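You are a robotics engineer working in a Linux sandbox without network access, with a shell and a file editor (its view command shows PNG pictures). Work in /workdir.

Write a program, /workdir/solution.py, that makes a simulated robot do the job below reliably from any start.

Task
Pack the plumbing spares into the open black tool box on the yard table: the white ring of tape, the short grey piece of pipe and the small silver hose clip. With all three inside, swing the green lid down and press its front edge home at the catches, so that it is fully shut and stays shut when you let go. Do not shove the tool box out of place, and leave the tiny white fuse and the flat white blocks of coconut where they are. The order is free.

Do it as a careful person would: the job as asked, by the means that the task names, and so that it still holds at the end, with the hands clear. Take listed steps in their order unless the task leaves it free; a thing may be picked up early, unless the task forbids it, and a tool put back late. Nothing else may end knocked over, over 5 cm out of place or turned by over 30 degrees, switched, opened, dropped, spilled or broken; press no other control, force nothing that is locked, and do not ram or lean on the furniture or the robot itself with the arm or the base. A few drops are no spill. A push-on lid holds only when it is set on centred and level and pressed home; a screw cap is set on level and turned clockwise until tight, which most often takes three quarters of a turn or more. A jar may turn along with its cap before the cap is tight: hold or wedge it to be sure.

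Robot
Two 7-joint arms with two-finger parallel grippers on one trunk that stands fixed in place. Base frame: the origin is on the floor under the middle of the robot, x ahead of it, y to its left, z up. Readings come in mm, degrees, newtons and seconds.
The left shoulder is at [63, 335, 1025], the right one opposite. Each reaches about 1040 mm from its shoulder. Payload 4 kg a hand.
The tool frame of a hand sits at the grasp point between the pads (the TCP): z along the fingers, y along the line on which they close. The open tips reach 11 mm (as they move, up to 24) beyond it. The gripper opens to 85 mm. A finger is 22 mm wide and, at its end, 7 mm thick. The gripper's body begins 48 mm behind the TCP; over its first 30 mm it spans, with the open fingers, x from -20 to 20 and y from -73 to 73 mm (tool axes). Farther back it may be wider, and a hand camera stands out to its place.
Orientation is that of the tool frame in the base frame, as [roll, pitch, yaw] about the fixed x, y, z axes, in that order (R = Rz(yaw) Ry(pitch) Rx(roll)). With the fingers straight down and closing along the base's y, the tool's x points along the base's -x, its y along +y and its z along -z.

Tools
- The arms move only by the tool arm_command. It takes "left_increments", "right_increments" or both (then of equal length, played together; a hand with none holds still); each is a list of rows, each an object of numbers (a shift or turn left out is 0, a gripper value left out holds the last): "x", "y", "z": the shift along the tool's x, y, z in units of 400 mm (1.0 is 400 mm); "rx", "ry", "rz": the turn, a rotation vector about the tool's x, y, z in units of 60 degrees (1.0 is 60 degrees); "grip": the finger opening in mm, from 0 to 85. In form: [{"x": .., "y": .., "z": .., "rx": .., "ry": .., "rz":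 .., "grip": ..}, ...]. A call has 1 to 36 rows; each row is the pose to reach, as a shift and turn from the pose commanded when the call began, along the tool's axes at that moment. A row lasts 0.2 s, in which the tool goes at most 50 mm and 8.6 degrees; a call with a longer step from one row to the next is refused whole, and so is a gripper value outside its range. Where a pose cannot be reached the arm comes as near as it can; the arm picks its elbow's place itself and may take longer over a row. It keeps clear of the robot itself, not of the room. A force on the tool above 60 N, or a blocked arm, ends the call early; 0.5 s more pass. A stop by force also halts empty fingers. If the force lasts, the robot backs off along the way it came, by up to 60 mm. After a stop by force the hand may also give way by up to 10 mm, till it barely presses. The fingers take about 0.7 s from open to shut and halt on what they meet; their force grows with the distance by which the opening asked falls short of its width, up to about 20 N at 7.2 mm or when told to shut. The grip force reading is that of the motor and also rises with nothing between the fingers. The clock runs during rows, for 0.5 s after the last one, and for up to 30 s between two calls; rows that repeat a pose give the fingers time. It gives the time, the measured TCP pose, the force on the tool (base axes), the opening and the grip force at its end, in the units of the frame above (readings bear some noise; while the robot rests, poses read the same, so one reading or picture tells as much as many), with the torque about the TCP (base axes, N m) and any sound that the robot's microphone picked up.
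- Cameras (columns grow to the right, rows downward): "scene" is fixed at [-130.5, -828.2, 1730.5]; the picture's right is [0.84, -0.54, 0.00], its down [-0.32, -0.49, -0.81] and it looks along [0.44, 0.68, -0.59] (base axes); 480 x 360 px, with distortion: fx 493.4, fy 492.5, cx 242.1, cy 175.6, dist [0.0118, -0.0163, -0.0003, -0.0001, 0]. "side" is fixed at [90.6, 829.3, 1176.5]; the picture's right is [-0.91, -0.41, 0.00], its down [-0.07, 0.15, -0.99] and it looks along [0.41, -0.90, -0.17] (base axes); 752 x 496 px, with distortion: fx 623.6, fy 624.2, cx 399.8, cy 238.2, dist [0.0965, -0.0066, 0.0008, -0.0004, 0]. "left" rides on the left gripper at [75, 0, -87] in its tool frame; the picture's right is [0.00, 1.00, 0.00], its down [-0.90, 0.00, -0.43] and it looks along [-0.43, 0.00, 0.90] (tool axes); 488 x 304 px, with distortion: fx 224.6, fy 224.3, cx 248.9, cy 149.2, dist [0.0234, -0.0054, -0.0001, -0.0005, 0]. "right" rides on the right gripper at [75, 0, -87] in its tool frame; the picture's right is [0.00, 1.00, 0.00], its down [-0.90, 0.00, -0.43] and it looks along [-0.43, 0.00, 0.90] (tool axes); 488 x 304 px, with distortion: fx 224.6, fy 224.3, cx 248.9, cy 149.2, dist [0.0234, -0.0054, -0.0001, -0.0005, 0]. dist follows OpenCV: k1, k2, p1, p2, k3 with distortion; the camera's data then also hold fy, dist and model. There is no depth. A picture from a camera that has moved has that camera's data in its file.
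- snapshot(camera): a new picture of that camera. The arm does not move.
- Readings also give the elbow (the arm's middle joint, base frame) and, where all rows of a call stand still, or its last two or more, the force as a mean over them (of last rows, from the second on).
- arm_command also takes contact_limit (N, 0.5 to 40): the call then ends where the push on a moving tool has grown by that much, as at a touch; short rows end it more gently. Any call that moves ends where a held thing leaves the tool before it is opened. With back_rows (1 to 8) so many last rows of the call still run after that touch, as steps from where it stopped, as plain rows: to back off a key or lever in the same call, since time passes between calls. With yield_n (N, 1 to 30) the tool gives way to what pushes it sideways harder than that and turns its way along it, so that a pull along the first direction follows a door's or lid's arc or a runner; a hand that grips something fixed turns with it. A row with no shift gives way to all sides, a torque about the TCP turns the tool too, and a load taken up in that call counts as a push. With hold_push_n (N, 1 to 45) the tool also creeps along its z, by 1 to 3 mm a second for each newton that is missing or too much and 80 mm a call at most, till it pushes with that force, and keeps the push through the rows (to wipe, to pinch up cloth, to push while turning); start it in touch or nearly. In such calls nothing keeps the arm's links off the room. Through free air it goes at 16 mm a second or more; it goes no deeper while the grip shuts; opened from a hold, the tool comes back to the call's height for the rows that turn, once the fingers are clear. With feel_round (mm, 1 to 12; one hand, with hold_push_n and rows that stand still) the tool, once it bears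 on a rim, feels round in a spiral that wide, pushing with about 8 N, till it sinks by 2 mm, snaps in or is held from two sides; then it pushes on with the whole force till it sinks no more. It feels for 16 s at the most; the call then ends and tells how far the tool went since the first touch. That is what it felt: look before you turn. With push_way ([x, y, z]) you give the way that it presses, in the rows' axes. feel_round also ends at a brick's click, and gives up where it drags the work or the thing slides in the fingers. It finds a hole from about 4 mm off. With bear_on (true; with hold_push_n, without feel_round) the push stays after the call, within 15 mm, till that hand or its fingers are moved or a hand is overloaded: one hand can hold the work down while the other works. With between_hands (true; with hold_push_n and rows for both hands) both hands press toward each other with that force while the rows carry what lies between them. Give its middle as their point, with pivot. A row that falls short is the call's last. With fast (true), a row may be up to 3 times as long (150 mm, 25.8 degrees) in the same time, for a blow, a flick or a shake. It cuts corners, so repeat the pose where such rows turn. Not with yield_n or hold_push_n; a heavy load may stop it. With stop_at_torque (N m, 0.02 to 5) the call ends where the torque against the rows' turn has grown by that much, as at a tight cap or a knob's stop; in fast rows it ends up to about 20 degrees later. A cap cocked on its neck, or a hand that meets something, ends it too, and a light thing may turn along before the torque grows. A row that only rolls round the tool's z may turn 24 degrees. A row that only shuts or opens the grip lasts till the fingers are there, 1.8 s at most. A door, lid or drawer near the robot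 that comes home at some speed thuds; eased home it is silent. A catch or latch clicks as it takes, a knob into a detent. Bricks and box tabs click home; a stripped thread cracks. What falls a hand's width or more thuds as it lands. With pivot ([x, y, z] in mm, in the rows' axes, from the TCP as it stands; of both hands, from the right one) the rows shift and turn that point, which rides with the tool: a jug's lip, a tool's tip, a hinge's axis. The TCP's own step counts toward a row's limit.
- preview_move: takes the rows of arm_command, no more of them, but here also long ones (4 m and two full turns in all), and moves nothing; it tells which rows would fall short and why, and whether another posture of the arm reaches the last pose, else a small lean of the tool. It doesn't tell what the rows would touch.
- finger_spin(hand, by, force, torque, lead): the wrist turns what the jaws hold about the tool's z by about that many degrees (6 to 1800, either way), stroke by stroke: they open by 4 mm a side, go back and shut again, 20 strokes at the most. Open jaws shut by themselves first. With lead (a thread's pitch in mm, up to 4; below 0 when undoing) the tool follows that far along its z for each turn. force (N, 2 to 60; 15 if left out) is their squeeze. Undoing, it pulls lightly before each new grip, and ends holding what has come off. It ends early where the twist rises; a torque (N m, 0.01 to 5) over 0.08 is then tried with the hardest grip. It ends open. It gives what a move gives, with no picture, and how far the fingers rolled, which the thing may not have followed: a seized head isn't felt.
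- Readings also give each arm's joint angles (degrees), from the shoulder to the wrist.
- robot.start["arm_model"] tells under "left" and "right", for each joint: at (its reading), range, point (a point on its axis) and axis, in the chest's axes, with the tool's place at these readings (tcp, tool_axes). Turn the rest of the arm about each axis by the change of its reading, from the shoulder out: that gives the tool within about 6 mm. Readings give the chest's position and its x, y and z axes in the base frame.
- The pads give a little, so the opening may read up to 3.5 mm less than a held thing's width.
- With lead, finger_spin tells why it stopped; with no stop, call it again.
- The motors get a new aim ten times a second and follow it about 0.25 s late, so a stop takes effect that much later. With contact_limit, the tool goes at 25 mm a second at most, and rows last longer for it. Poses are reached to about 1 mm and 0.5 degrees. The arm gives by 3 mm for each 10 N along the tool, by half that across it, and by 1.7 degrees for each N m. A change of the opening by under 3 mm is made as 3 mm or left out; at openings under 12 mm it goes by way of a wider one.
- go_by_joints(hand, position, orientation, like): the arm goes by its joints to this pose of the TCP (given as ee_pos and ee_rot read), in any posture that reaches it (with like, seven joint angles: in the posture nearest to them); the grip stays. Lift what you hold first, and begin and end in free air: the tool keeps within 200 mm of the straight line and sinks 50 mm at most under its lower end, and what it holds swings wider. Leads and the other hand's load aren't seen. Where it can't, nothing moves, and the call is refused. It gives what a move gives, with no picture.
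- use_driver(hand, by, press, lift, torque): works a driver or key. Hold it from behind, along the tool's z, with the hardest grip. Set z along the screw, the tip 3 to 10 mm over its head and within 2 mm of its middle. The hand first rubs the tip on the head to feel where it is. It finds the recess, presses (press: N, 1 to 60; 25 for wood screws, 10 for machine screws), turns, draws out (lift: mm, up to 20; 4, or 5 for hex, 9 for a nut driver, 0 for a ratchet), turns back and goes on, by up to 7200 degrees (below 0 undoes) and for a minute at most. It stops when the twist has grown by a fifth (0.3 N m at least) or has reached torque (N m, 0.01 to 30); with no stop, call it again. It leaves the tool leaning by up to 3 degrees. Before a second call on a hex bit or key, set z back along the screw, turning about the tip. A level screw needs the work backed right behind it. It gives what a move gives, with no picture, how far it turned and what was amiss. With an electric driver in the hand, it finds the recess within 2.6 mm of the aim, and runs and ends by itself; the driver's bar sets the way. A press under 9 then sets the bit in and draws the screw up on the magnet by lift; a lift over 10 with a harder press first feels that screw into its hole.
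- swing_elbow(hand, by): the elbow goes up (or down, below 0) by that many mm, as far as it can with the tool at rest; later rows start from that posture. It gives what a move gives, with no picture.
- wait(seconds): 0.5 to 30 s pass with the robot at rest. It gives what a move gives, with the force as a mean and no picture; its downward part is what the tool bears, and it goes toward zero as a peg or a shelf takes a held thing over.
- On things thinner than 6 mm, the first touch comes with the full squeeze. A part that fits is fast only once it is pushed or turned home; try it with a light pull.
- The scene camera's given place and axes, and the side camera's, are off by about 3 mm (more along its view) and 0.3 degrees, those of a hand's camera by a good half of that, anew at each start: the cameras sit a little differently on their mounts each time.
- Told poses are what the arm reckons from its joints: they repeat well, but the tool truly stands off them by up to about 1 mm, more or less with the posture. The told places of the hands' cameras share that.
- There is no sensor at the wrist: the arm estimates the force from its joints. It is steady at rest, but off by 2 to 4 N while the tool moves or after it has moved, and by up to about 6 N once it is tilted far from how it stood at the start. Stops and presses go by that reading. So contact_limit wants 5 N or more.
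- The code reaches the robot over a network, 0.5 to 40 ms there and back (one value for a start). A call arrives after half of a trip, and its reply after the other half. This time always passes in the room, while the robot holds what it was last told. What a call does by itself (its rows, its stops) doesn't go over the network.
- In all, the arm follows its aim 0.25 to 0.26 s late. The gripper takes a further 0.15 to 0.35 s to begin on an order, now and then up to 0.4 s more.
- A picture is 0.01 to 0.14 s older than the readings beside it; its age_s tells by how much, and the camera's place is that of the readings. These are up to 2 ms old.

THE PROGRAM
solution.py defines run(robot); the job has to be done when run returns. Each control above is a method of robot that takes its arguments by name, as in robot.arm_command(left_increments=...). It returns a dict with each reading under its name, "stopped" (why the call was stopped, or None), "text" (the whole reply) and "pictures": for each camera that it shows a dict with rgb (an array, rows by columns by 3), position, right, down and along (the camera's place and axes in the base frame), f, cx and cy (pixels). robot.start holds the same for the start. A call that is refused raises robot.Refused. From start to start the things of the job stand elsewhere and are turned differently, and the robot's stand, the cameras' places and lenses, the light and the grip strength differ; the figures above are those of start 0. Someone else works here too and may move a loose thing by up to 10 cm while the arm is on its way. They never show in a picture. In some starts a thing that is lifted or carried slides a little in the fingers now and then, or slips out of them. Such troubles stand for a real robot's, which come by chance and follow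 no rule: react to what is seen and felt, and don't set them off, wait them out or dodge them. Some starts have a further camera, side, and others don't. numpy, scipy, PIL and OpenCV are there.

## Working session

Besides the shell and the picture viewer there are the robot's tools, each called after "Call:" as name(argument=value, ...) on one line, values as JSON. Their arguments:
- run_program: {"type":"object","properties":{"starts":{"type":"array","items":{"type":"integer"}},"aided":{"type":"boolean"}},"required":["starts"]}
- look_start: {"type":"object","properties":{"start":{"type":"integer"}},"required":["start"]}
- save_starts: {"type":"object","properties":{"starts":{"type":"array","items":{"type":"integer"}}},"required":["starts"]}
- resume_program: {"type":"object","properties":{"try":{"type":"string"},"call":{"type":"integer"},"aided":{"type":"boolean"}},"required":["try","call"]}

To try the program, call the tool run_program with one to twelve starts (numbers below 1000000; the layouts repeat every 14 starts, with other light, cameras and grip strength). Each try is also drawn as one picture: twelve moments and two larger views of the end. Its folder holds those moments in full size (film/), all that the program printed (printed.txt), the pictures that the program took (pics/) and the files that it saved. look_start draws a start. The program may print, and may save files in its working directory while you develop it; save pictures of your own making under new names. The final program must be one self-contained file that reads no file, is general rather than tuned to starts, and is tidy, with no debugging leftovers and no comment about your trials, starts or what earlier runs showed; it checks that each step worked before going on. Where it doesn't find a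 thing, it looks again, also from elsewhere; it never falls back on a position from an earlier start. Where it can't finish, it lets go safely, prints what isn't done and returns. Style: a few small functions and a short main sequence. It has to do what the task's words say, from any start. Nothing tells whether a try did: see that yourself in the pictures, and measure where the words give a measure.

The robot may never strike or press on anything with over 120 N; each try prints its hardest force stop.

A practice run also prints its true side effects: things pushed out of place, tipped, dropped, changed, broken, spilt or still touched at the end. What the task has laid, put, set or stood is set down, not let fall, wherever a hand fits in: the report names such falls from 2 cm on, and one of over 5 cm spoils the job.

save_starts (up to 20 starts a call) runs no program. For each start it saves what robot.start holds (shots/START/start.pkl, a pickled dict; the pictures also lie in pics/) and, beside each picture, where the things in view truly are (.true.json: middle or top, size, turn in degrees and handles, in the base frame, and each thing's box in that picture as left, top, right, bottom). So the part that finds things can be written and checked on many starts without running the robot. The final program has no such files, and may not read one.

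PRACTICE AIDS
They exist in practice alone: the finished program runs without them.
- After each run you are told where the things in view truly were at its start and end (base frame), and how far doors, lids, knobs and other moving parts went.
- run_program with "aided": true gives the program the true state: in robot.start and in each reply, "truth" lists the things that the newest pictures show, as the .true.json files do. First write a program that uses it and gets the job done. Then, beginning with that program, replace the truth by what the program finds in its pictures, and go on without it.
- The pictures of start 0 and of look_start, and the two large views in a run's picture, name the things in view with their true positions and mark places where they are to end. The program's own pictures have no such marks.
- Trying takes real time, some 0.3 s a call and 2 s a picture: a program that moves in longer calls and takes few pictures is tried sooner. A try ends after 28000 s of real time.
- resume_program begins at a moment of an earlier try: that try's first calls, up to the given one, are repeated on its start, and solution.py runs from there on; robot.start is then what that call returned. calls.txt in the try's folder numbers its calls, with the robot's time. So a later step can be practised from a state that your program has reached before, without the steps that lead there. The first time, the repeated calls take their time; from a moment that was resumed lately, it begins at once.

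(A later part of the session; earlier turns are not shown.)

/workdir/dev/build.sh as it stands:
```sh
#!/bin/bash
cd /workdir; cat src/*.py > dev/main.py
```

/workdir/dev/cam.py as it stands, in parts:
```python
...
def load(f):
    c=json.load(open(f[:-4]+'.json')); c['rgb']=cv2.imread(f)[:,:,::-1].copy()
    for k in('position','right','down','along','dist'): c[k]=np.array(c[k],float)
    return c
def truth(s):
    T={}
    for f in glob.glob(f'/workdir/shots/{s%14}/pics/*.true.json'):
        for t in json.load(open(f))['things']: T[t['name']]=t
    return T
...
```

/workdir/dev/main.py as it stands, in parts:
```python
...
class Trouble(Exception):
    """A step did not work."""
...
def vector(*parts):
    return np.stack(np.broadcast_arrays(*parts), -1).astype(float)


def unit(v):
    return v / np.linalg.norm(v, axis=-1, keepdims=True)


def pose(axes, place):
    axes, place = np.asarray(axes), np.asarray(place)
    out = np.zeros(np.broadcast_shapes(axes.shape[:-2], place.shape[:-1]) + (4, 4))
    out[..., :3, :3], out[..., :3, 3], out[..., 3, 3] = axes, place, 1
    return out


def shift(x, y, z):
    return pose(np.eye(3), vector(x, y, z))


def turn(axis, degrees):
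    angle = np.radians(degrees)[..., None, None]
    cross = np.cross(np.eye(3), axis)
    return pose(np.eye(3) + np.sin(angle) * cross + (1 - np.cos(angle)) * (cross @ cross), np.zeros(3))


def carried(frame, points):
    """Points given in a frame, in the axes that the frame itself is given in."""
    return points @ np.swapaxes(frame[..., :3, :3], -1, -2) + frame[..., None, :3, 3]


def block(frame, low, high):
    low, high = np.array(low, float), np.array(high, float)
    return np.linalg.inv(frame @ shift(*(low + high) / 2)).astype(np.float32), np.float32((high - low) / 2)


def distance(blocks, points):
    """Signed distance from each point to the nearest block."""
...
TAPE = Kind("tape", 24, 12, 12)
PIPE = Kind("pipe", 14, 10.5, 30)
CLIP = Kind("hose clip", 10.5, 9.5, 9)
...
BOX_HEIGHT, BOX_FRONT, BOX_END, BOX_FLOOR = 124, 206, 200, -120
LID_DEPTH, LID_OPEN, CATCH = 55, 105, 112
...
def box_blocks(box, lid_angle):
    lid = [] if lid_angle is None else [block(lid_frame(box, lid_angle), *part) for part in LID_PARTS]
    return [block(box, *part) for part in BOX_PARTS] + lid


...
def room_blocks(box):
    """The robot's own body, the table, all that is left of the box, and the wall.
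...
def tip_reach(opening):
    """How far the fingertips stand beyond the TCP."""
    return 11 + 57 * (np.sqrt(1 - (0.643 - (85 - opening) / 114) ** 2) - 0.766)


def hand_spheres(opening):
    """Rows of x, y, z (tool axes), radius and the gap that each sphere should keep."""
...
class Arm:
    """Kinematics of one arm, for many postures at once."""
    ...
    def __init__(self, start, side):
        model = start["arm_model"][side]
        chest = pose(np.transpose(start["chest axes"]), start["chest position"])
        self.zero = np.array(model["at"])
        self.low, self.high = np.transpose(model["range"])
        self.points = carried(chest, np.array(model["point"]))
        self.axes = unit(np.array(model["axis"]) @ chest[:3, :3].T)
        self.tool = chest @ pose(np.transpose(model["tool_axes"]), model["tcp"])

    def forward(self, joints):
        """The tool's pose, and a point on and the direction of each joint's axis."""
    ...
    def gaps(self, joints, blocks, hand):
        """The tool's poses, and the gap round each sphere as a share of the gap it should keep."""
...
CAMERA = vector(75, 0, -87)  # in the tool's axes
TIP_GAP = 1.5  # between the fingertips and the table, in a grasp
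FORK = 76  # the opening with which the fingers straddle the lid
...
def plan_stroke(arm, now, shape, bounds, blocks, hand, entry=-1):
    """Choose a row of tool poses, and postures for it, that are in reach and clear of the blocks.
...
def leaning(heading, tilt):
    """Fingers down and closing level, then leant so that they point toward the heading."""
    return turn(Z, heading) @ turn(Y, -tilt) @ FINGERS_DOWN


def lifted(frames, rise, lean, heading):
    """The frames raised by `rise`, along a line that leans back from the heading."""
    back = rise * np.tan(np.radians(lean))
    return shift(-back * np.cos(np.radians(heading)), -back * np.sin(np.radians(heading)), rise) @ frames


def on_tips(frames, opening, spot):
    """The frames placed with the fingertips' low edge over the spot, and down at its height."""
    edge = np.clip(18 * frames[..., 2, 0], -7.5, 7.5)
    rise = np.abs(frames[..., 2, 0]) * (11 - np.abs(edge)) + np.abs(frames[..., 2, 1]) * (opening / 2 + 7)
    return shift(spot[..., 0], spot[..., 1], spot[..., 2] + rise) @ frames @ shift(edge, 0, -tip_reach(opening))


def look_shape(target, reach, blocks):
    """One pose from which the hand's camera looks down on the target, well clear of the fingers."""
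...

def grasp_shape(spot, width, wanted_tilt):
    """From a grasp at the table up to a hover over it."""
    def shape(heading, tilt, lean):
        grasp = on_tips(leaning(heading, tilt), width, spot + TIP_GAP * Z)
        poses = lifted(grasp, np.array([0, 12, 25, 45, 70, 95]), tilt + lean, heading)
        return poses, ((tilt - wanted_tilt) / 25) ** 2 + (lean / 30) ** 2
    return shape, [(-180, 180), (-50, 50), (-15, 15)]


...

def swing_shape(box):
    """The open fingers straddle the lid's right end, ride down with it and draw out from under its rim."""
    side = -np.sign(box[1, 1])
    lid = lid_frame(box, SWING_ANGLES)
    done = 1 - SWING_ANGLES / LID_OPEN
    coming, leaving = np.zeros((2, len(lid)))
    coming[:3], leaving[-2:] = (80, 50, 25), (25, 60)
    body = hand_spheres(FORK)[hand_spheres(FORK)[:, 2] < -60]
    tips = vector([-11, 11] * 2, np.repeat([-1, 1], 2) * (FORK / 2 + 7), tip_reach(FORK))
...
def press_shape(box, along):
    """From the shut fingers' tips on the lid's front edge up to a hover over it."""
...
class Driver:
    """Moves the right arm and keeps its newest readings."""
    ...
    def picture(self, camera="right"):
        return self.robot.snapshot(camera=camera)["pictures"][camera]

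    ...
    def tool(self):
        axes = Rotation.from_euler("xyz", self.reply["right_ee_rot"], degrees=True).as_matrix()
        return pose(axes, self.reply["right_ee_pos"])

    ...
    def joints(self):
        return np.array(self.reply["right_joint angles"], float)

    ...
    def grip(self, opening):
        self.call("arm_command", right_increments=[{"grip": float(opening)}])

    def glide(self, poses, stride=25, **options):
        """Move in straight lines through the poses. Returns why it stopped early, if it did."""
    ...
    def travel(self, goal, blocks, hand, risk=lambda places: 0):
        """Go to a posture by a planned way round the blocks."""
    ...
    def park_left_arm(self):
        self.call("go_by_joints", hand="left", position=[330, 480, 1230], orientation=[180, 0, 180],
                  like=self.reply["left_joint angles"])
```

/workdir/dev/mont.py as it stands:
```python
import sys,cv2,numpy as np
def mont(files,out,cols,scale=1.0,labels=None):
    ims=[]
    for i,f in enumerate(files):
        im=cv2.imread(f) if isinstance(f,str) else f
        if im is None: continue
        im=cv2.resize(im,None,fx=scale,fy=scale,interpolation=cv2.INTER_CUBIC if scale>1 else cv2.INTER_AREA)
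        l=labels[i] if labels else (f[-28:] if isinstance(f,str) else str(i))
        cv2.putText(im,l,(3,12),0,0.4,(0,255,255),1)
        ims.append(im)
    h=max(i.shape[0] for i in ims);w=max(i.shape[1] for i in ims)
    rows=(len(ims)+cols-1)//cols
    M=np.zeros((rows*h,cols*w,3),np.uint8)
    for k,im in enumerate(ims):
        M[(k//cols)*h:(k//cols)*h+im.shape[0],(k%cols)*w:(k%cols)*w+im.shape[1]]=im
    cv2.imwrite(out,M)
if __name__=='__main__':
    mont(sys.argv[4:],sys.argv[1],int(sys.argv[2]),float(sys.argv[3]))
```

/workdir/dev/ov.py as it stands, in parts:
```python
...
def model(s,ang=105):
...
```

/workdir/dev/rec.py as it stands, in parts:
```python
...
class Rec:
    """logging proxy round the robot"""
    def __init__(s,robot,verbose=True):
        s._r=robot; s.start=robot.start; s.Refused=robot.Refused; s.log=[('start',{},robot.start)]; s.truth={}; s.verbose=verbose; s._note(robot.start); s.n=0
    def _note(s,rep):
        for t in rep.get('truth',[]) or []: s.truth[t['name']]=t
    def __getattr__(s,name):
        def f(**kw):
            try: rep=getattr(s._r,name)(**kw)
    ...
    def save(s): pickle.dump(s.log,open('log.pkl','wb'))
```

View /workdir/view/a.png

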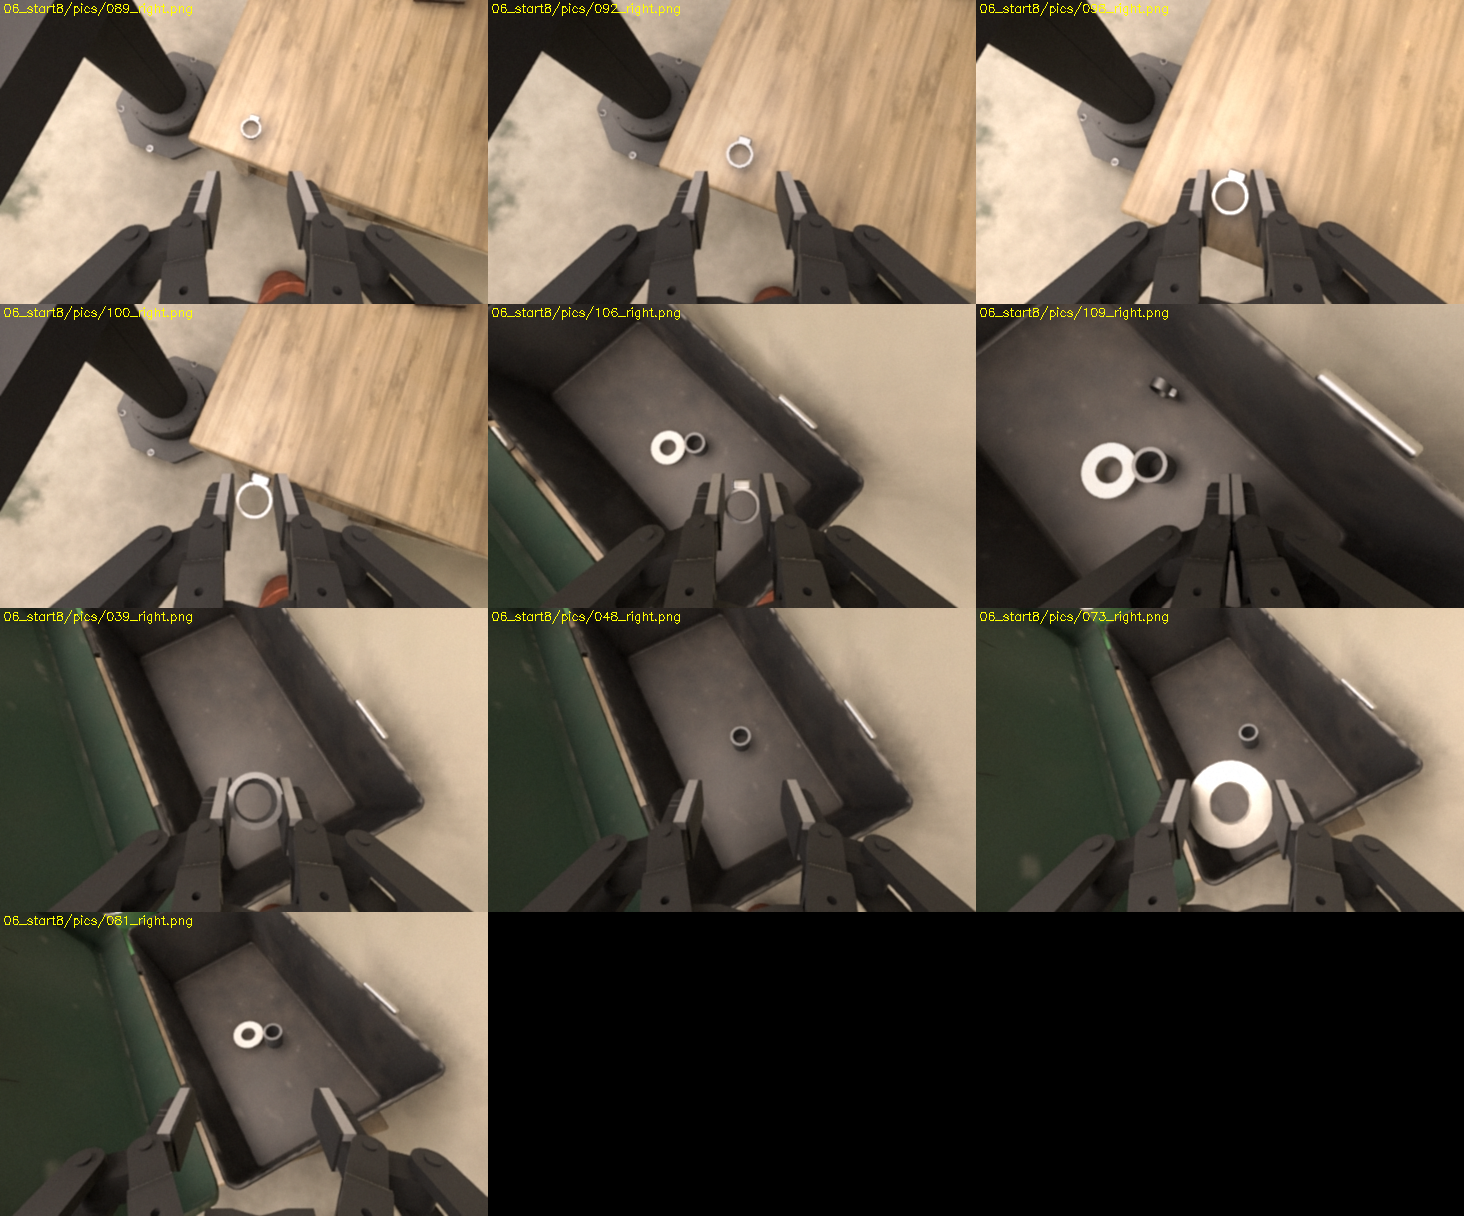

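```bash
cd /workdir; cat > dev/held.py <<'E'
import sys,pickle; sys.path.insert(0,'/workdir/dev')
from main import *
np.set_printoptions(precision=1,suppress=True,linewidth=200)
for f in sys.argv[1:]:
    L=pickle.load(open(f+'/log.pkl','rb')); print('==',f)
    last=None; pw=None
    for i,(n,k,r) in enumerate(L):
        if 'right_ee_pos' in r:
            last=r
            if r['right_grip_force']>10 and r['right_gripper_width']>3:
                if pw is not None and abs(pw-r['right_gripper_width'])>.25: print('     width',i,n,r['time'],pw,'->',r['right_gripper_width'])
                pw=r['right_gripper_width']
            else: pw=None
        elif last['right_grip_force']>10 and last['right_gripper_width']>3:
            T=pose(Rotation.from_euler('xyz',last['right_ee_rot'],degrees=True).as_matrix(),last['right_ee_pos'])
            for t in r['truth']:
                if t['name'] in('hose clip','tape roll','pipe socket'):
                    p=carried(np.linalg.inv(T),np.array([t['centre']]))[0]
                    if np.linalg.norm(p)<45: print(i,last['time'],t['name'],p,'tilt',t['tilt'],'w',last['right_gripper_width'],'F',last['right_grip_force'],'down in tool',-T[2,:3],'z',t['centre'][2])
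E
python dev/held.py runs/004_* runs/006_*
```

```text
== runs/004_start0
25 29.8 pipe socket [ 1.9 -2.1 12.6] tilt 0 w 28.1 F 19.2 down in tool [0.4 0.  0.9] z 735.0
27 31.7 pipe socket [ 1.8 -1.7 13.3] tilt 0 w 28.1 F 19.9 down in tool [ 0.4 -0.   0.9] z 830.0
32 39.2 pipe socket [ 2.4 -1.6 13.2] tilt 4 w 28.1 F 20.1 down in tool [ 0.3 -0.   0.9] z 914.0
34 42.1 pipe socket [ 1.9 -1.1 13.5] tilt 4 w 28.1 F 19.9 down in tool [ 0.3 -0.   0.9] z 764.0
53 68.8 tape roll [ 0.3 -1.1 17.3] tilt 0 w 48.0 F 20.0 down in tool [ 0.1 -0.   1. ] z 726.0
55 70.7 tape roll [ 0.4 -1.1 17.2] tilt 0 w 48.0 F 20.0 down in tool [ 0.1 -0.   1. ] z 822.0
60 80.3 tape roll [-0.6 -1.2 17.8] tilt 1 w 48.0 F 20.0 down in tool [ 0.1 -0.   1. ] z 906.0
62 83.2 tape roll [-0.5 -1.5 17.6] tilt 1 w 48.0 F 19.8 down in tool [ 0.1 -0.   1. ] z 755.0
81 108.4 hose clip [ 7.3 -1.3 21.3] tilt 1 w 21.6 F 19.9 down in tool [0.4 0.  0.9] z 725.0
83 110.4 hose clip [ 6.9 -1.5 22. ] tilt 0 w 21.6 F 19.6 down in tool [ 0.4 -0.   0.9] z 821.0
88 117.8 hose clip [ 6.1 -0.6 22.8] tilt 4 w 21.6 F 19.7 down in tool [ 0.3 -0.   0.9] z 904.0
90 120.7 hose clip [ 6.  -1.7 23. ] tilt 4 w 21.6 F 20.0 down in tool [ 0.3 -0.   0.9] z 753.0
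== runs/004_start12
35 35.2 pipe socket [ 0.5 -0.1 11.7] tilt 0 w 27.2 F 42.5 down in tool [ 0.2 -0.   1. ] z 735.0
37 37.2 pipe socket [ 0.5 -0.6 12.5] tilt 1 w 27.2 F 42.6 down in tool [ 0.1 -0.   1. ] z 830.0
42 44.0 pipe socket [ 0.2 -0.3 11.7] tilt 2 w 27.2 F 43.0 down in tool [ 0.2 -0.   1. ] z 915.0
44 47.0 pipe socket [ 1.   0.2 12.1] tilt 3 w 27.2 F 43.3 down in tool [ 0.2 -0.   1. ] z 764.0
63 71.1 tape roll [ 1.5 -0.9 18. ] tilt 0 w 48.0 F 42.4 down in tool [0.1 0.  1. ] z 726.0
65 73.0 tape roll [ 2.  -0.3 17.6] tilt 0 w 48.0 F 42.4 down in tool [0.1 0.  1. ] z 822.0
     width 69 go_by_joints 79.9 48.0 -> 47.2
70 79.9 tape roll [ 1.7  0.4 17.3] tilt 7 w 47.2 F 40.1 down in tool [ 0.1 -0.1  1. ] z 908.0
72 82.7 tape roll [ 1.7  0.  17.2] tilt 7 w 47.2 F 40.0 down in tool [ 0.1 -0.1  1. ] z 761.0
91 108.5 hose clip [ 5.2  0.3 22.2] tilt 1 w 24.4 F 43.1 down in tool [ 0.2 -0.   1. ] z 725.0
93 110.4 hose clip [ 4.7  1.2 22. ] tilt 1 w 24.4 F 42.1 down in tool [ 0.2 -0.   1. ] z 820.0
98 116.6 hose clip [ 5.4  0.7 21.8] tilt 4 w 24.4 F 42.1 down in tool [0.2 0.  1. ] z 903.0
100 119.4 hose clip [ 5.2  0.1 22.1] tilt 4 w 24.4 F 42.7 down in tool [0.2 0.  1. ] z 754.0
== runs/006_start1
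25 30.1 pipe socket [ 3.2  0.3 12.4] tilt 0 w 25.9 F 22.5 down in tool [0.3 0.  1. ] z 735.0
27 32.1 pipe socket [ 3.6 -0.1 12.9] tilt 1 w 25.9 F 23.2 down in tool [ 0.3 -0.   1. ] z 829.0
32 39.0 pipe socket [ 3.4  0.4 11.9] tilt 1 w 25.9 F 22.7 down in tool [0.3 0.  0.9] z 914.0
34 42.0 pipe socket [ 2.8 -0.6 12.2] tilt 1 w 25.9 F 23.2 down in tool [0.3 0.  0.9] z 765.0
53 66.7 tape roll [ 1.3 -0.3 17.3] tilt 0 w 46.7 F 22.8 down in tool [0.1 0.  1. ] z 726.0
55 68.7 tape roll [ 1.5 -0.2 17. ] tilt 0 w 46.7 F 22.8 down in tool [0.1 0.  1. ] z 821.0
60 76.1 tape roll [ 0.5  0.4 17.4] tilt 4 w 46.7 F 22.4 down in tool [ 0. -0.  1.] z 904.0
62 78.8 tape roll [ 0.2  0.3 16.6] tilt 4 w 46.7 F 22.2 down in tool [ 0. -0.  1.] z 755.0
81 103.6 hose clip [ 3.   1.1 21.9] tilt 0 w 24.0 F 22.8 down in tool [ 0.1 -0.   1. ] z 725.0
83 105.5 hose clip [ 2.9  0.4 22.8] tilt 0 w 24.0 F 21.6 down in tool [0.1 0.  1. ] z 819.0
91 121.7 hose clip [ 3.8  0.1 22.5] tilt 3 w 24.0 F 22.9 down in tool [0.2 0.  1. ] z 904.0
93 124.8 hose clip [ 4.3 -0.2 22.4] tilt 3 w 24.0 F 22.9 down in tool [0.2 0.  1. ] z 754.0
     width 94 arm_command 128.5 24.0 -> 21.8
== runs/006_start12
25 28.5 pipe socket [ 1.  -0.3 11.7] tilt 0 w 27.2 F 42.8 down in tool [0.1 0.  1. ] z 735.0
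27 30.5 pipe socket [ 0.4 -0.5 11.8] tilt 1 w 27.2 F 42.4 down in tool [ 0.1 -0.   1. ] z 830.0
32 37.6 pipe socket [ 0.6 -0.1 11.4] tilt 2 w 27.2 F 42.5 down in tool [ 0.2 -0.   1. ] z 915.0
34 40.6 pipe socket [ 0.5  0.4 12.3] tilt 3 w 27.2 F 42.7 down in tool [ 0.2 -0.   1. ] z 765.0
53 65.4 tape roll [ 1.6 -0.2 17.5] tilt 0 w 47.6 F 42.8 down in tool [ 0.1 -0.   1. ] z 726.0
55 67.4 tape roll [ 1.6 -0.3 17.3] tilt 1 w 47.6 F 43.0 down in tool [0.1 0.  1. ] z 822.0
     width 61 go_by_joints 80.8 47.6 -> 44.4
64 84.7 tape roll [ 0.6  0.1 11.3] tilt 5 w 44.4 F 41.3 down in tool [0.1 0.1 1. ] z 913.0
     width 65 arm_command 87.4 44.4 -> 44.0
66 87.4 tape roll [ 0.6 -0.2  6.5] tilt 5 w 44.0 F 39.9 down in tool [0.1 0.1 1. ] z 770.0
85 112.2 hose clip [ 4.3  0.4 21.7] tilt 0 w 28.4 F 42.4 down in tool [0.2 0.  1. ] z 725.0
87 114.2 hose clip [ 4.   0.1 21.9] tilt 0 w 28.4 F 42.8 down in tool [0.2 0.  1. ] z 820.0
92 126.4 hose clip [ 4.7 -0.4 22.3] tilt 2 w 28.4 F 42.5 down in tool [ 0.2 -0.   1. ] z 904.0
94 129.3 hose clip [ 3.6 -0.3 21.7] tilt 2 w 28.4 F 42.7 down in tool [ 0.2 -0.   1. ] z 755.0
== runs/006_start4
25 34.7 pipe socket [-1.   0.2 14.2] tilt 0 w 25.9 F 42.3 down in tool [-0.5 -0.   0.8] z 735.0
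27 36.9 pipe socket [-1.1 -0.4 13.7] tilt 0 w 25.9 F 41.7 down in tool [-0.5 -0.   0.8] z 830.0
32 46.0 pipe socket [-1.2  0.1 13.6] tilt 4 w 25.9 F 41.6 down in tool [-0.6  0.1  0.8] z 915.0
34 48.9 pipe socket [-1.  -0.4 14.6] tilt 4 w 25.9 F 41.5 down in tool [-0.6  0.1  0.8] z 766.0
53 74.6 tape roll [-2.6  0.4 18.5] tilt 0 w 47.7 F 41.7 down in tool [-0.3  0.   1. ] z 726.0
55 76.5 tape roll [-2.8 -0.1 18.9] tilt 0 w 47.7 F 41.4 down in tool [-0.2 -0.   1. ] z 822.0
60 86.6 tape roll [-3.2  0.3 18.9] tilt 4 w 47.7 F 41.9 down in tool [-0.2 -0.   1. ] z 905.0
62 89.4 tape roll [-2.3  0.4 18.7] tilt 4 w 47.7 F 41.7 down in tool [-0.2 -0.   1. ] z 756.0
81 115.8 hose clip [-5.6  1.3 22.5] tilt 0 w 24.8 F 41.5 down in tool [-0.4  0.   0.9] z 725.0
83 117.7 hose clip [-5.4  1.  22.4] tilt 0 w 24.8 F 41.4 down in tool [-0.4  0.   0.9] z 821.0
88 129.0 hose clip [-6.4  0.5 22.6] tilt 19 w 24.8 F 41.5 down in tool [-0.7  0.   0.7] z 905.0
90 132.7 hose clip [-6.   0.5 22.3] tilt 19 w 24.8 F 42.1 down in tool [-0.7  0.   0.7] z 756.0
== runs/006_start8
25 33.8 pipe socket [-0.1  1.  14.5] tilt 0 w 26.8 F 30.0 down in tool [-0.6 -0.   0.8] z 735.0
27 35.9 pipe socket [-0.7  0.5 14.3] tilt 1 w 26.8 F 29.9 down in tool [-0.6  0.   0.8] z 831.0
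32 44.8 pipe socket [-0.3  0.8 13.4] tilt 5 w 26.8 F 29.9 down in tool [-0.6  0.1  0.8] z 917.0
34 47.7 pipe socket [-0.6  1.  13.8] tilt 5 w 26.8 F 30.1 down in tool [-0.6  0.1  0.8] z 766.0
53 73.9 tape roll [-5.5  0.5 19.2] tilt 0 w 47.7 F 29.6 down in tool [-0.6 -0.   0.8] z 726.0
55 75.8 tape roll [-5.5  0.5 19.4] tilt 0 w 47.7 F 29.7 down in tool [-0.6  0.   0.8] z 822.0
60 87.8 tape roll [-5.4  0.6 18.5] tilt 17 w 47.7 F 29.2 down in tool [-0.7  0.2  0.6] z 912.0
     width 61 arm_command 90.7 47.7 -> 44.5
62 90.7 tape roll [-9.   0.5 19.6] tilt 14 w 44.5 F 28.3 down in tool [-0.7  0.2  0.6] z 765.0
81 114.1 hose clip [-7.   1.1 22.9] tilt 0 w 24.3 F 30.2 down in tool [-0.6  0.   0.8] z 725.0
83 116.0 hose clip [-7.2  1.1 22.8] tilt 1 w 24.3 F 29.5 down in tool [-0.6  0.   0.8] z 820.0
     width 84 go_by_joints 121.4 24.3 -> 21.7
     width 86 go_by_joints 125.6 21.7 -> 21.3
88 126.9 hose clip [-12.3   0.4  24.1] tilt 3 w 21.3 F 29.3 down in tool [-0.6  0.   0.8] z 900.0
```

```bash
cd /workdir; python - <<'E'
import sys,pickle; sys.path.insert(0,'dev')
import numpy as np,cv2
from mont import mont
ims=[];lab=[]
for f in ['004_start0','004_start12','006_start1','006_start12','006_start4','006_start8']:
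    L=pickle.load(open(f'runs/{f}/log.pkl','rb')); last=None; got=[]
    for i,(n,k,r) in enumerate(L):
        if 'right_ee_pos' in r: last=r
        elif k['camera']=='right' and last['right_grip_force']>10 and last['right_gripper_width']>3:
            t=[t for t in r['truth'] if t['name']=='hose clip']
            if t and np.linalg.norm(np.subtract(t[0]['centre'],last['right_ee_pos']))<40:
                ims.append(r['pictures']['right']['rgb'][150:240,195:305,::-1].copy()); lab.append(f"{f} w{last['right_gripper_width']} y{t[0]['yaw']} h{last['right_ee_rot'][2]:.0f}")
mont(ims,'view/a.png',6,2.4,lab)
E
```

```text
(no output)
```

View /workdir/view/a.png

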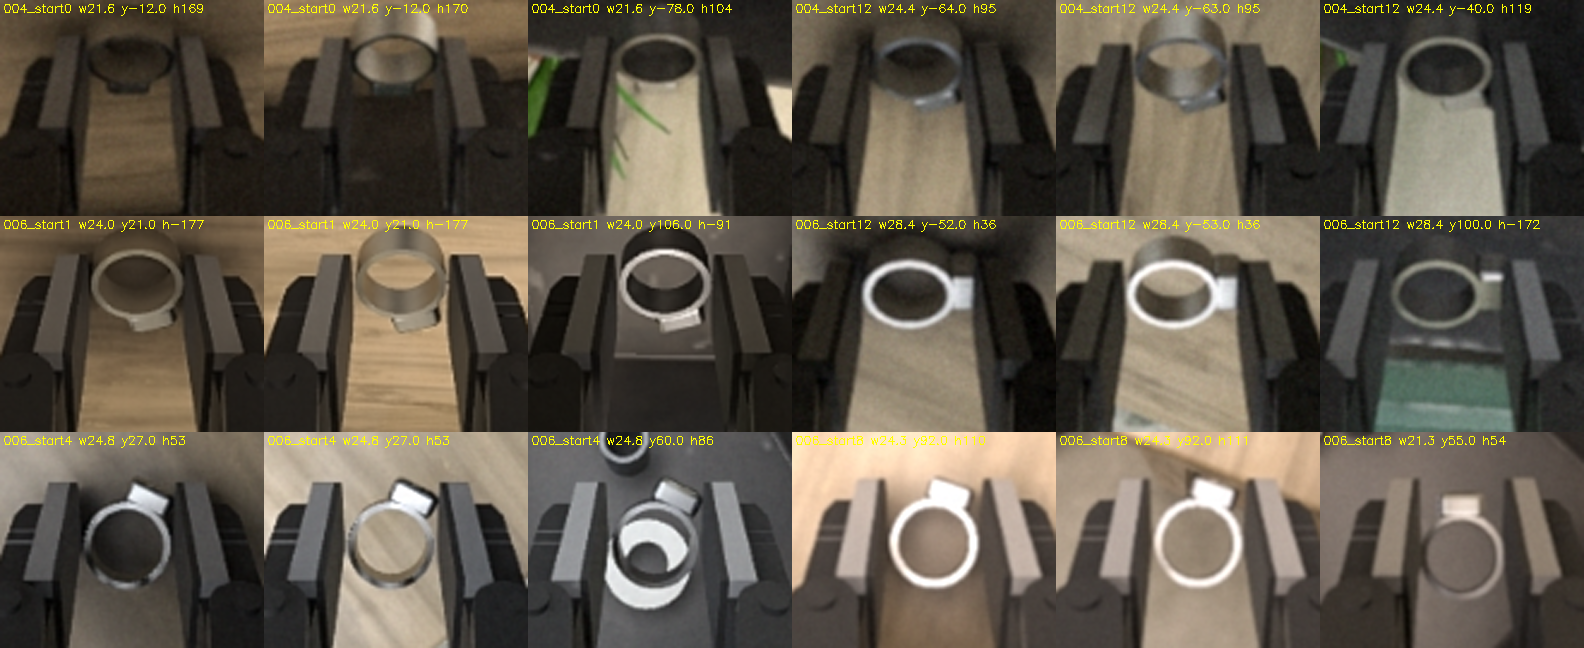

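```bash
cd /workdir; python - <<'E'
import sys,pickle; sys.path.insert(0,'dev')
from main import *
np.set_printoptions(precision=0,suppress=True,linewidth=200)
for f in ['006_start8','006_start1']:
    L=pickle.load(open(f'runs/{f}/log.pkl','rb')); arm=Arm(L[0][2],'right'); t=0
    for i,(n,k,r) in enumerate(L):
        if n=='go_by_joints' and k['hand']=='right':
            q=np.array(r['right_joint angles']); d=np.abs(q-k['like']).max()
            if d>5: print(f,i,'dt %.1f'%(r['time']-t),np.array(k['like']),q,'elbow dev',arm.forward(q)[1][3]-arm.forward(np.array(k['like']))[1][3],'pos err',np.array(r['right_ee_pos'])-k['position'])
        t=r.get('time',t)
print(arm.low,arm.high)
E
```

```text
006_start8 59 dt 2.0 [ -20.   90. -118.   38.   67.   84.   48.] [ -21.   89. -112.   38.   62.   83.   50.] elbow dev [-2. -3. 11.] pos err [ 0. -0. -0.]
006_start8 101 dt 3.3 [ -31.  104. -120.   36.   32.   88.   88.] [-34.  93. -76.  36. -13.  86. 104.] elbow dev [  2. -17.  85.] pos err [-0.  0. -0.]
006_start8 102 dt 1.2 [ -36.  109. -120.   40.   20.   96.   99.] [-39.  98. -81.  40. -16.  96. 114.] elbow dev [  4. -24.  81.] pos err [ 0. -1. -0.]
006_start8 123 dt 1.7 [ 12.  66. -28.  16.  24.  66.  21.] [ 12.  65. -23.  16.  19.  65.  22.] elbow dev [-2.  2.  4.] pos err [-0. -0.  1.]
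006_start1 85 dt 2.1 [ 15.  43. -28.  97. -19.   9.  84.] [ 14.  43. -30.  98. -13.   8.  78.] elbow dev [ 4. -5. -2.] pos err [ 0.  0. -0.]
006_start1 86 dt 2.1 [ 15.  51. -26.  89. -49.  -5.  77.] [ 16.  50. -24.  89. -39.  -4.  66.] elbow dev [-4.  6.  3.] pos err [-0.  1.  0.]
[-175. -126. -175.    2. -175. -117. -175.] [175. 126. 175. 145. 175. 117. 175.]
```

```bash
cd /workdir; python - <<'E'
s=open('src/2_models.py').read()
s=s.replace('''        self.low, self.high = np.transpose(model["range"])
''','''        self.low, self.high = np.transpose(model["range"])
        self.high[1] = min(self.high[1], 100)  # keeps the elbow up, over the furniture
''')
open('src/2_models.py','w').write(s)
s=open('src/3_planning.py').read()
a=s.index('def grasp_shape'); b=s.index('def swing_shape')
s=s[:a]+'''def grasp_shape(spot, width, bearing):
    """From a grasp at the spot up to a hover over it; if the thing has a bearing, the pads lie along it."""
    def shape(heading, tilt, lean):
        grasp = on_tips(leaning(heading, tilt), width, spot + TIP_GAP * Z)
        poses = lifted(grasp, np.array([0, 12, 25, 45, 70, 95]), tilt + lean, heading)
        askew = 0 * heading if bearing is None else np.radians(heading - bearing)
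        return poses, (tilt / 14) ** 2 + (lean / 30) ** 2 + 12 * np.sin(2 * askew) ** 2 + np.sin(askew) ** 2
    return shape, [(-180, 180), (-50, 50), (-15, 15)]


def set_down_shape(box, kind, taken, grasp):
    """From the box's floor up to a hover over its rim, with the spare about as upright as in the grasp."""
    def shape(across, along, heading, tilt, spin, lean):
        axes = leaning(heading, tilt) @ turn(Z, spin)
        spot = carried(box, vector(across, along, BOX_FLOOR + TIP_GAP))
        poses = lifted(on_tips(axes, 2 * kind.radius, spot), np.linspace(0, 175, 8), tilt + lean, heading)
        tipped = np.degrees(np.arccos(np.clip(axes[..., 2, :3] @ grasp[2, :3], -1, 1)))
        near = sum(np.maximum(60 - np.linalg.norm((spot - other)[..., :2], axis=-1), 0) for other in taken)
        return poses, (tipped / 28) ** 2 + (lean / 30) ** 2 + (near / 12) ** 2
    return shape, [(45, 165), (-160, 160), (-120, 120), (0, 50), (-200, 200), (-30, 10)]


'''+s[b:]
s=s.replace("TIP_GAP = 1.5 ","TIP_GAP = 1.0 ")
open('src/3_planning.py','w').write(s)
E
dev/build.sh
cat > dev/aided2.py <<'E'
import sys; sys.path.insert(0,'/workdir/dev')
from main import *
from rec import Rec
np.set_printoptions(precision=1,suppress=True,linewidth=200)
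NAME={TAPE:'tape roll',PIPE:'pipe socket',CLIP:'hose clip'}
def true_box(r):
    L=r.truth['tool box lid']; ax=unit(np.array(L['axis'])); yaw=np.radians(r.truth['tool box']['yaw']); ax=unit(ax-np.array([np.cos(yaw),np.sin(yaw),0]))
    f=np.cross(Z,ax); return pose(np.column_stack([f,np.cross(Z,f),Z]),L['pivot'])
def clutter(r,skip):
    B=[]
    for n,t in list(r.truth.items())+list(r.coco.items()):
        if n!=skip and 'size' in t and n!='tool box':
            h=np.array(t['size'])/2; B.append(block(shift(*t['centre'])@turn(Z,t['yaw']),-h,h))
    return B
def job(r):
    d=Driver(r); arm=d.arm; d.park_left_arm(); box=true_box(r)
    B=room_blocks(box)+box_blocks(box,105); H=hand_spheres(85)
    near=carried(box,vector([0,206],0,0))[:,0].min()
    d.picture('scene')
    for x,y in((near-130,60),(near-130,-90)):
        st=plan_stroke(arm,d.joints,*look_shape(vector(x,y,720),330,B),B,H); d.travel(st.joints[0],B,H); d.picture()
    taken=[]
    for kind in(TAPE,CLIP,PIPE):
      for attempt in range(4):
        try:
            op=2*kind.radius+18+6*(kind is CLIP); H=hand_spheres(op); t=r.truth[NAME[kind]]; z=720 if distance([block(box,(0,-200,-200),(206,200,0))],np.array([t['centre']]))[0]>0 else 724
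            spot=vector(*t['centre'][:2],z); C=clutter(r,NAME[kind])
            g=plan_stroke(arm,d.joints,*grasp_shape(spot,2*kind.radius,t['yaw'] if kind is CLIP else None),B+C,H); print(kind.name,'grasp',spot,'%.1f tilt %.0f'%(g.cost,np.degrees(np.arccos(-g.poses[0][2,2]))))
            d.grip(op); d.travel(g.joints[-1],B+C,H); d.picture()
            if np.linalg.norm(np.array(r.truth[NAME[kind]]['centre'][:2])-spot[:2])>3: print('MOVED',r.truth[NAME[kind]]); continue
            d.glide(g.poses[-2:1:-1]); d.picture()
            if np.linalg.norm(np.array(r.truth[NAME[kind]]['centre'][:2])-spot[:2])>3: print('MOVED late',r.truth[NAME[kind]]); d.glide(g.poses[3:]); d.picture(); continue
            d.glide([g.poses[1]],stride=8,contact_limit=8)
            d.glide([g.poses[0],shift(0,0,-9)@g.poses[0]],stride=2,contact_limit=6)
            drop=(tip_reach(2*kind.radius)-tip_reach(op))*-g.poses[0][2,2]
            print('touch err %.1f'%(d.tool[2,3]-(g.poses[0][2,3]-TIP_GAP-drop)))
            d.glide([g.poses[0]]); d.grip(0); w=d.width; d.glide(g.poses[1:]); print('held',w,d.width); d.picture()
            if d.width<5: raise Trouble('empty')
            p=plan_stroke(arm,d.joints,*set_down_shape(box,kind,taken,g.poses[0]),B+C,H); print('place %.1f'%p.cost,p.poses[0][:3,3],'tilt %.0f'%np.degrees(np.arccos(-p.poses[0][2,2])),'gap %.2f'%arm.gaps(p.joints[1:],B,H)[1].min())
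            d.travel(p.joints[-1],B+C,np.r_[H,[(0,0,12,kind.radius+4,15)]],lambda P:(np.maximum(min(spot[1],p.poses[0][1,3])-20-P[...,1],0)/25+(P[...,2]-720)/300).mean(-1)); d.picture()
            if d.glide(p.poses[-2:0:-1]): raise Trouble('stopped')
            d.picture()
            d.glide([p.poses[0],shift(0,0,-8)@p.poses[0]],stride=2.5,contact_limit=6); print('floor err %.1f'%(d.tool[2,3]-p.poses[0][2,3]+TIP_GAP),d.width)
            d.glide([shift(0,0,1)@d.tool]); d.grip(op); d.glide(p.poses[1:]); d.picture(); taken.append(p.poses[0][:3,3]); t=r.truth[NAME[kind]]; print('now',t['centre'],t['tilt'])
            break
        except Trouble as e:
            print('TROUBLE',e); d.picture(); d.picture('scene'); print(r.truth[NAME[kind]])
            if d.tool[2,3]<900: d.glide([shift(0,0,40)@d.tool])
    B0=room_blocks(box)+box_blocks(box,None); H=hand_spheres(FORK)
    w=plan_stroke(arm,d.joints,*swing_shape(box),B0,H,0); print('swing %.1f'%w.cost,r.truth['tool box']['centre']); d.grip(FORK); d.travel(w.joints[0],B,H); d.picture()
    def lid(): d.picture(); print('   lid',r.truth['tool box lid']['now'],r.truth['tool box']['centre'])
    d.glide(w.poses[1:4],stride=8,contact_limit=8)
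    d.glide(w.poses[4:21],stride=12); lid()
    d.glide(w.poses[21:],stride=4); lid()
    B=room_blocks(box)+box_blocks(box,2); H=hand_spheres(0); d.grip(0)
    for v in (-np.sign(box[1,1])*CATCH,np.sign(box[1,1])*CATCH):
      try:
        w=plan_stroke(arm,d.joints,*press_shape(box,v),room_blocks(box)+box_blocks(box,0),H); d.travel(w.joints[-1],B,H)
        d.glide(w.poses[-2:0:-1])
        d.glide([shift(0,0,-16)@w.poses[0]],stride=2,contact_limit=12); print('press z %.1f'%(d.tool[2,3]-w.poses[0][2,3]),'%.1f'%w.cost,d.reply['right_ft_force'])
        d.glide(w.poses[1:]); lid()
      except Trouble as e: print('PRESS',e)
def run(robot):
    r=Rec(robot,verbose=False)
    try: job(r)
    finally: r.save()
E
python - <<'E'
s=open('/workdir/dev/rec.py').read()
s=s.replace("s.truth={};","s.truth={}; s.coco={};")
s=s.replace("        for t in rep.get('truth',[]) or []: s.truth[t['name']]=t","        for t in rep.get('truth',[]) or []:\n            if t['name']=='coconut piece': s.coco[tuple(np.round(np.array(t['centre'])/20))]=t\n            else: s.truth[t['name']]=t")
s=s.replace("                dev=''","                if 'changed by as much' in str(ex.get('stopped')): ex.pop('stopped')\n                dev=''")
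s=s.replace("if d>3:","if d>8:")
open('/workdir/dev/rec.py','w').write(s)
E
cp dev/aided2.py solution.py
```

```text
(no output)
```

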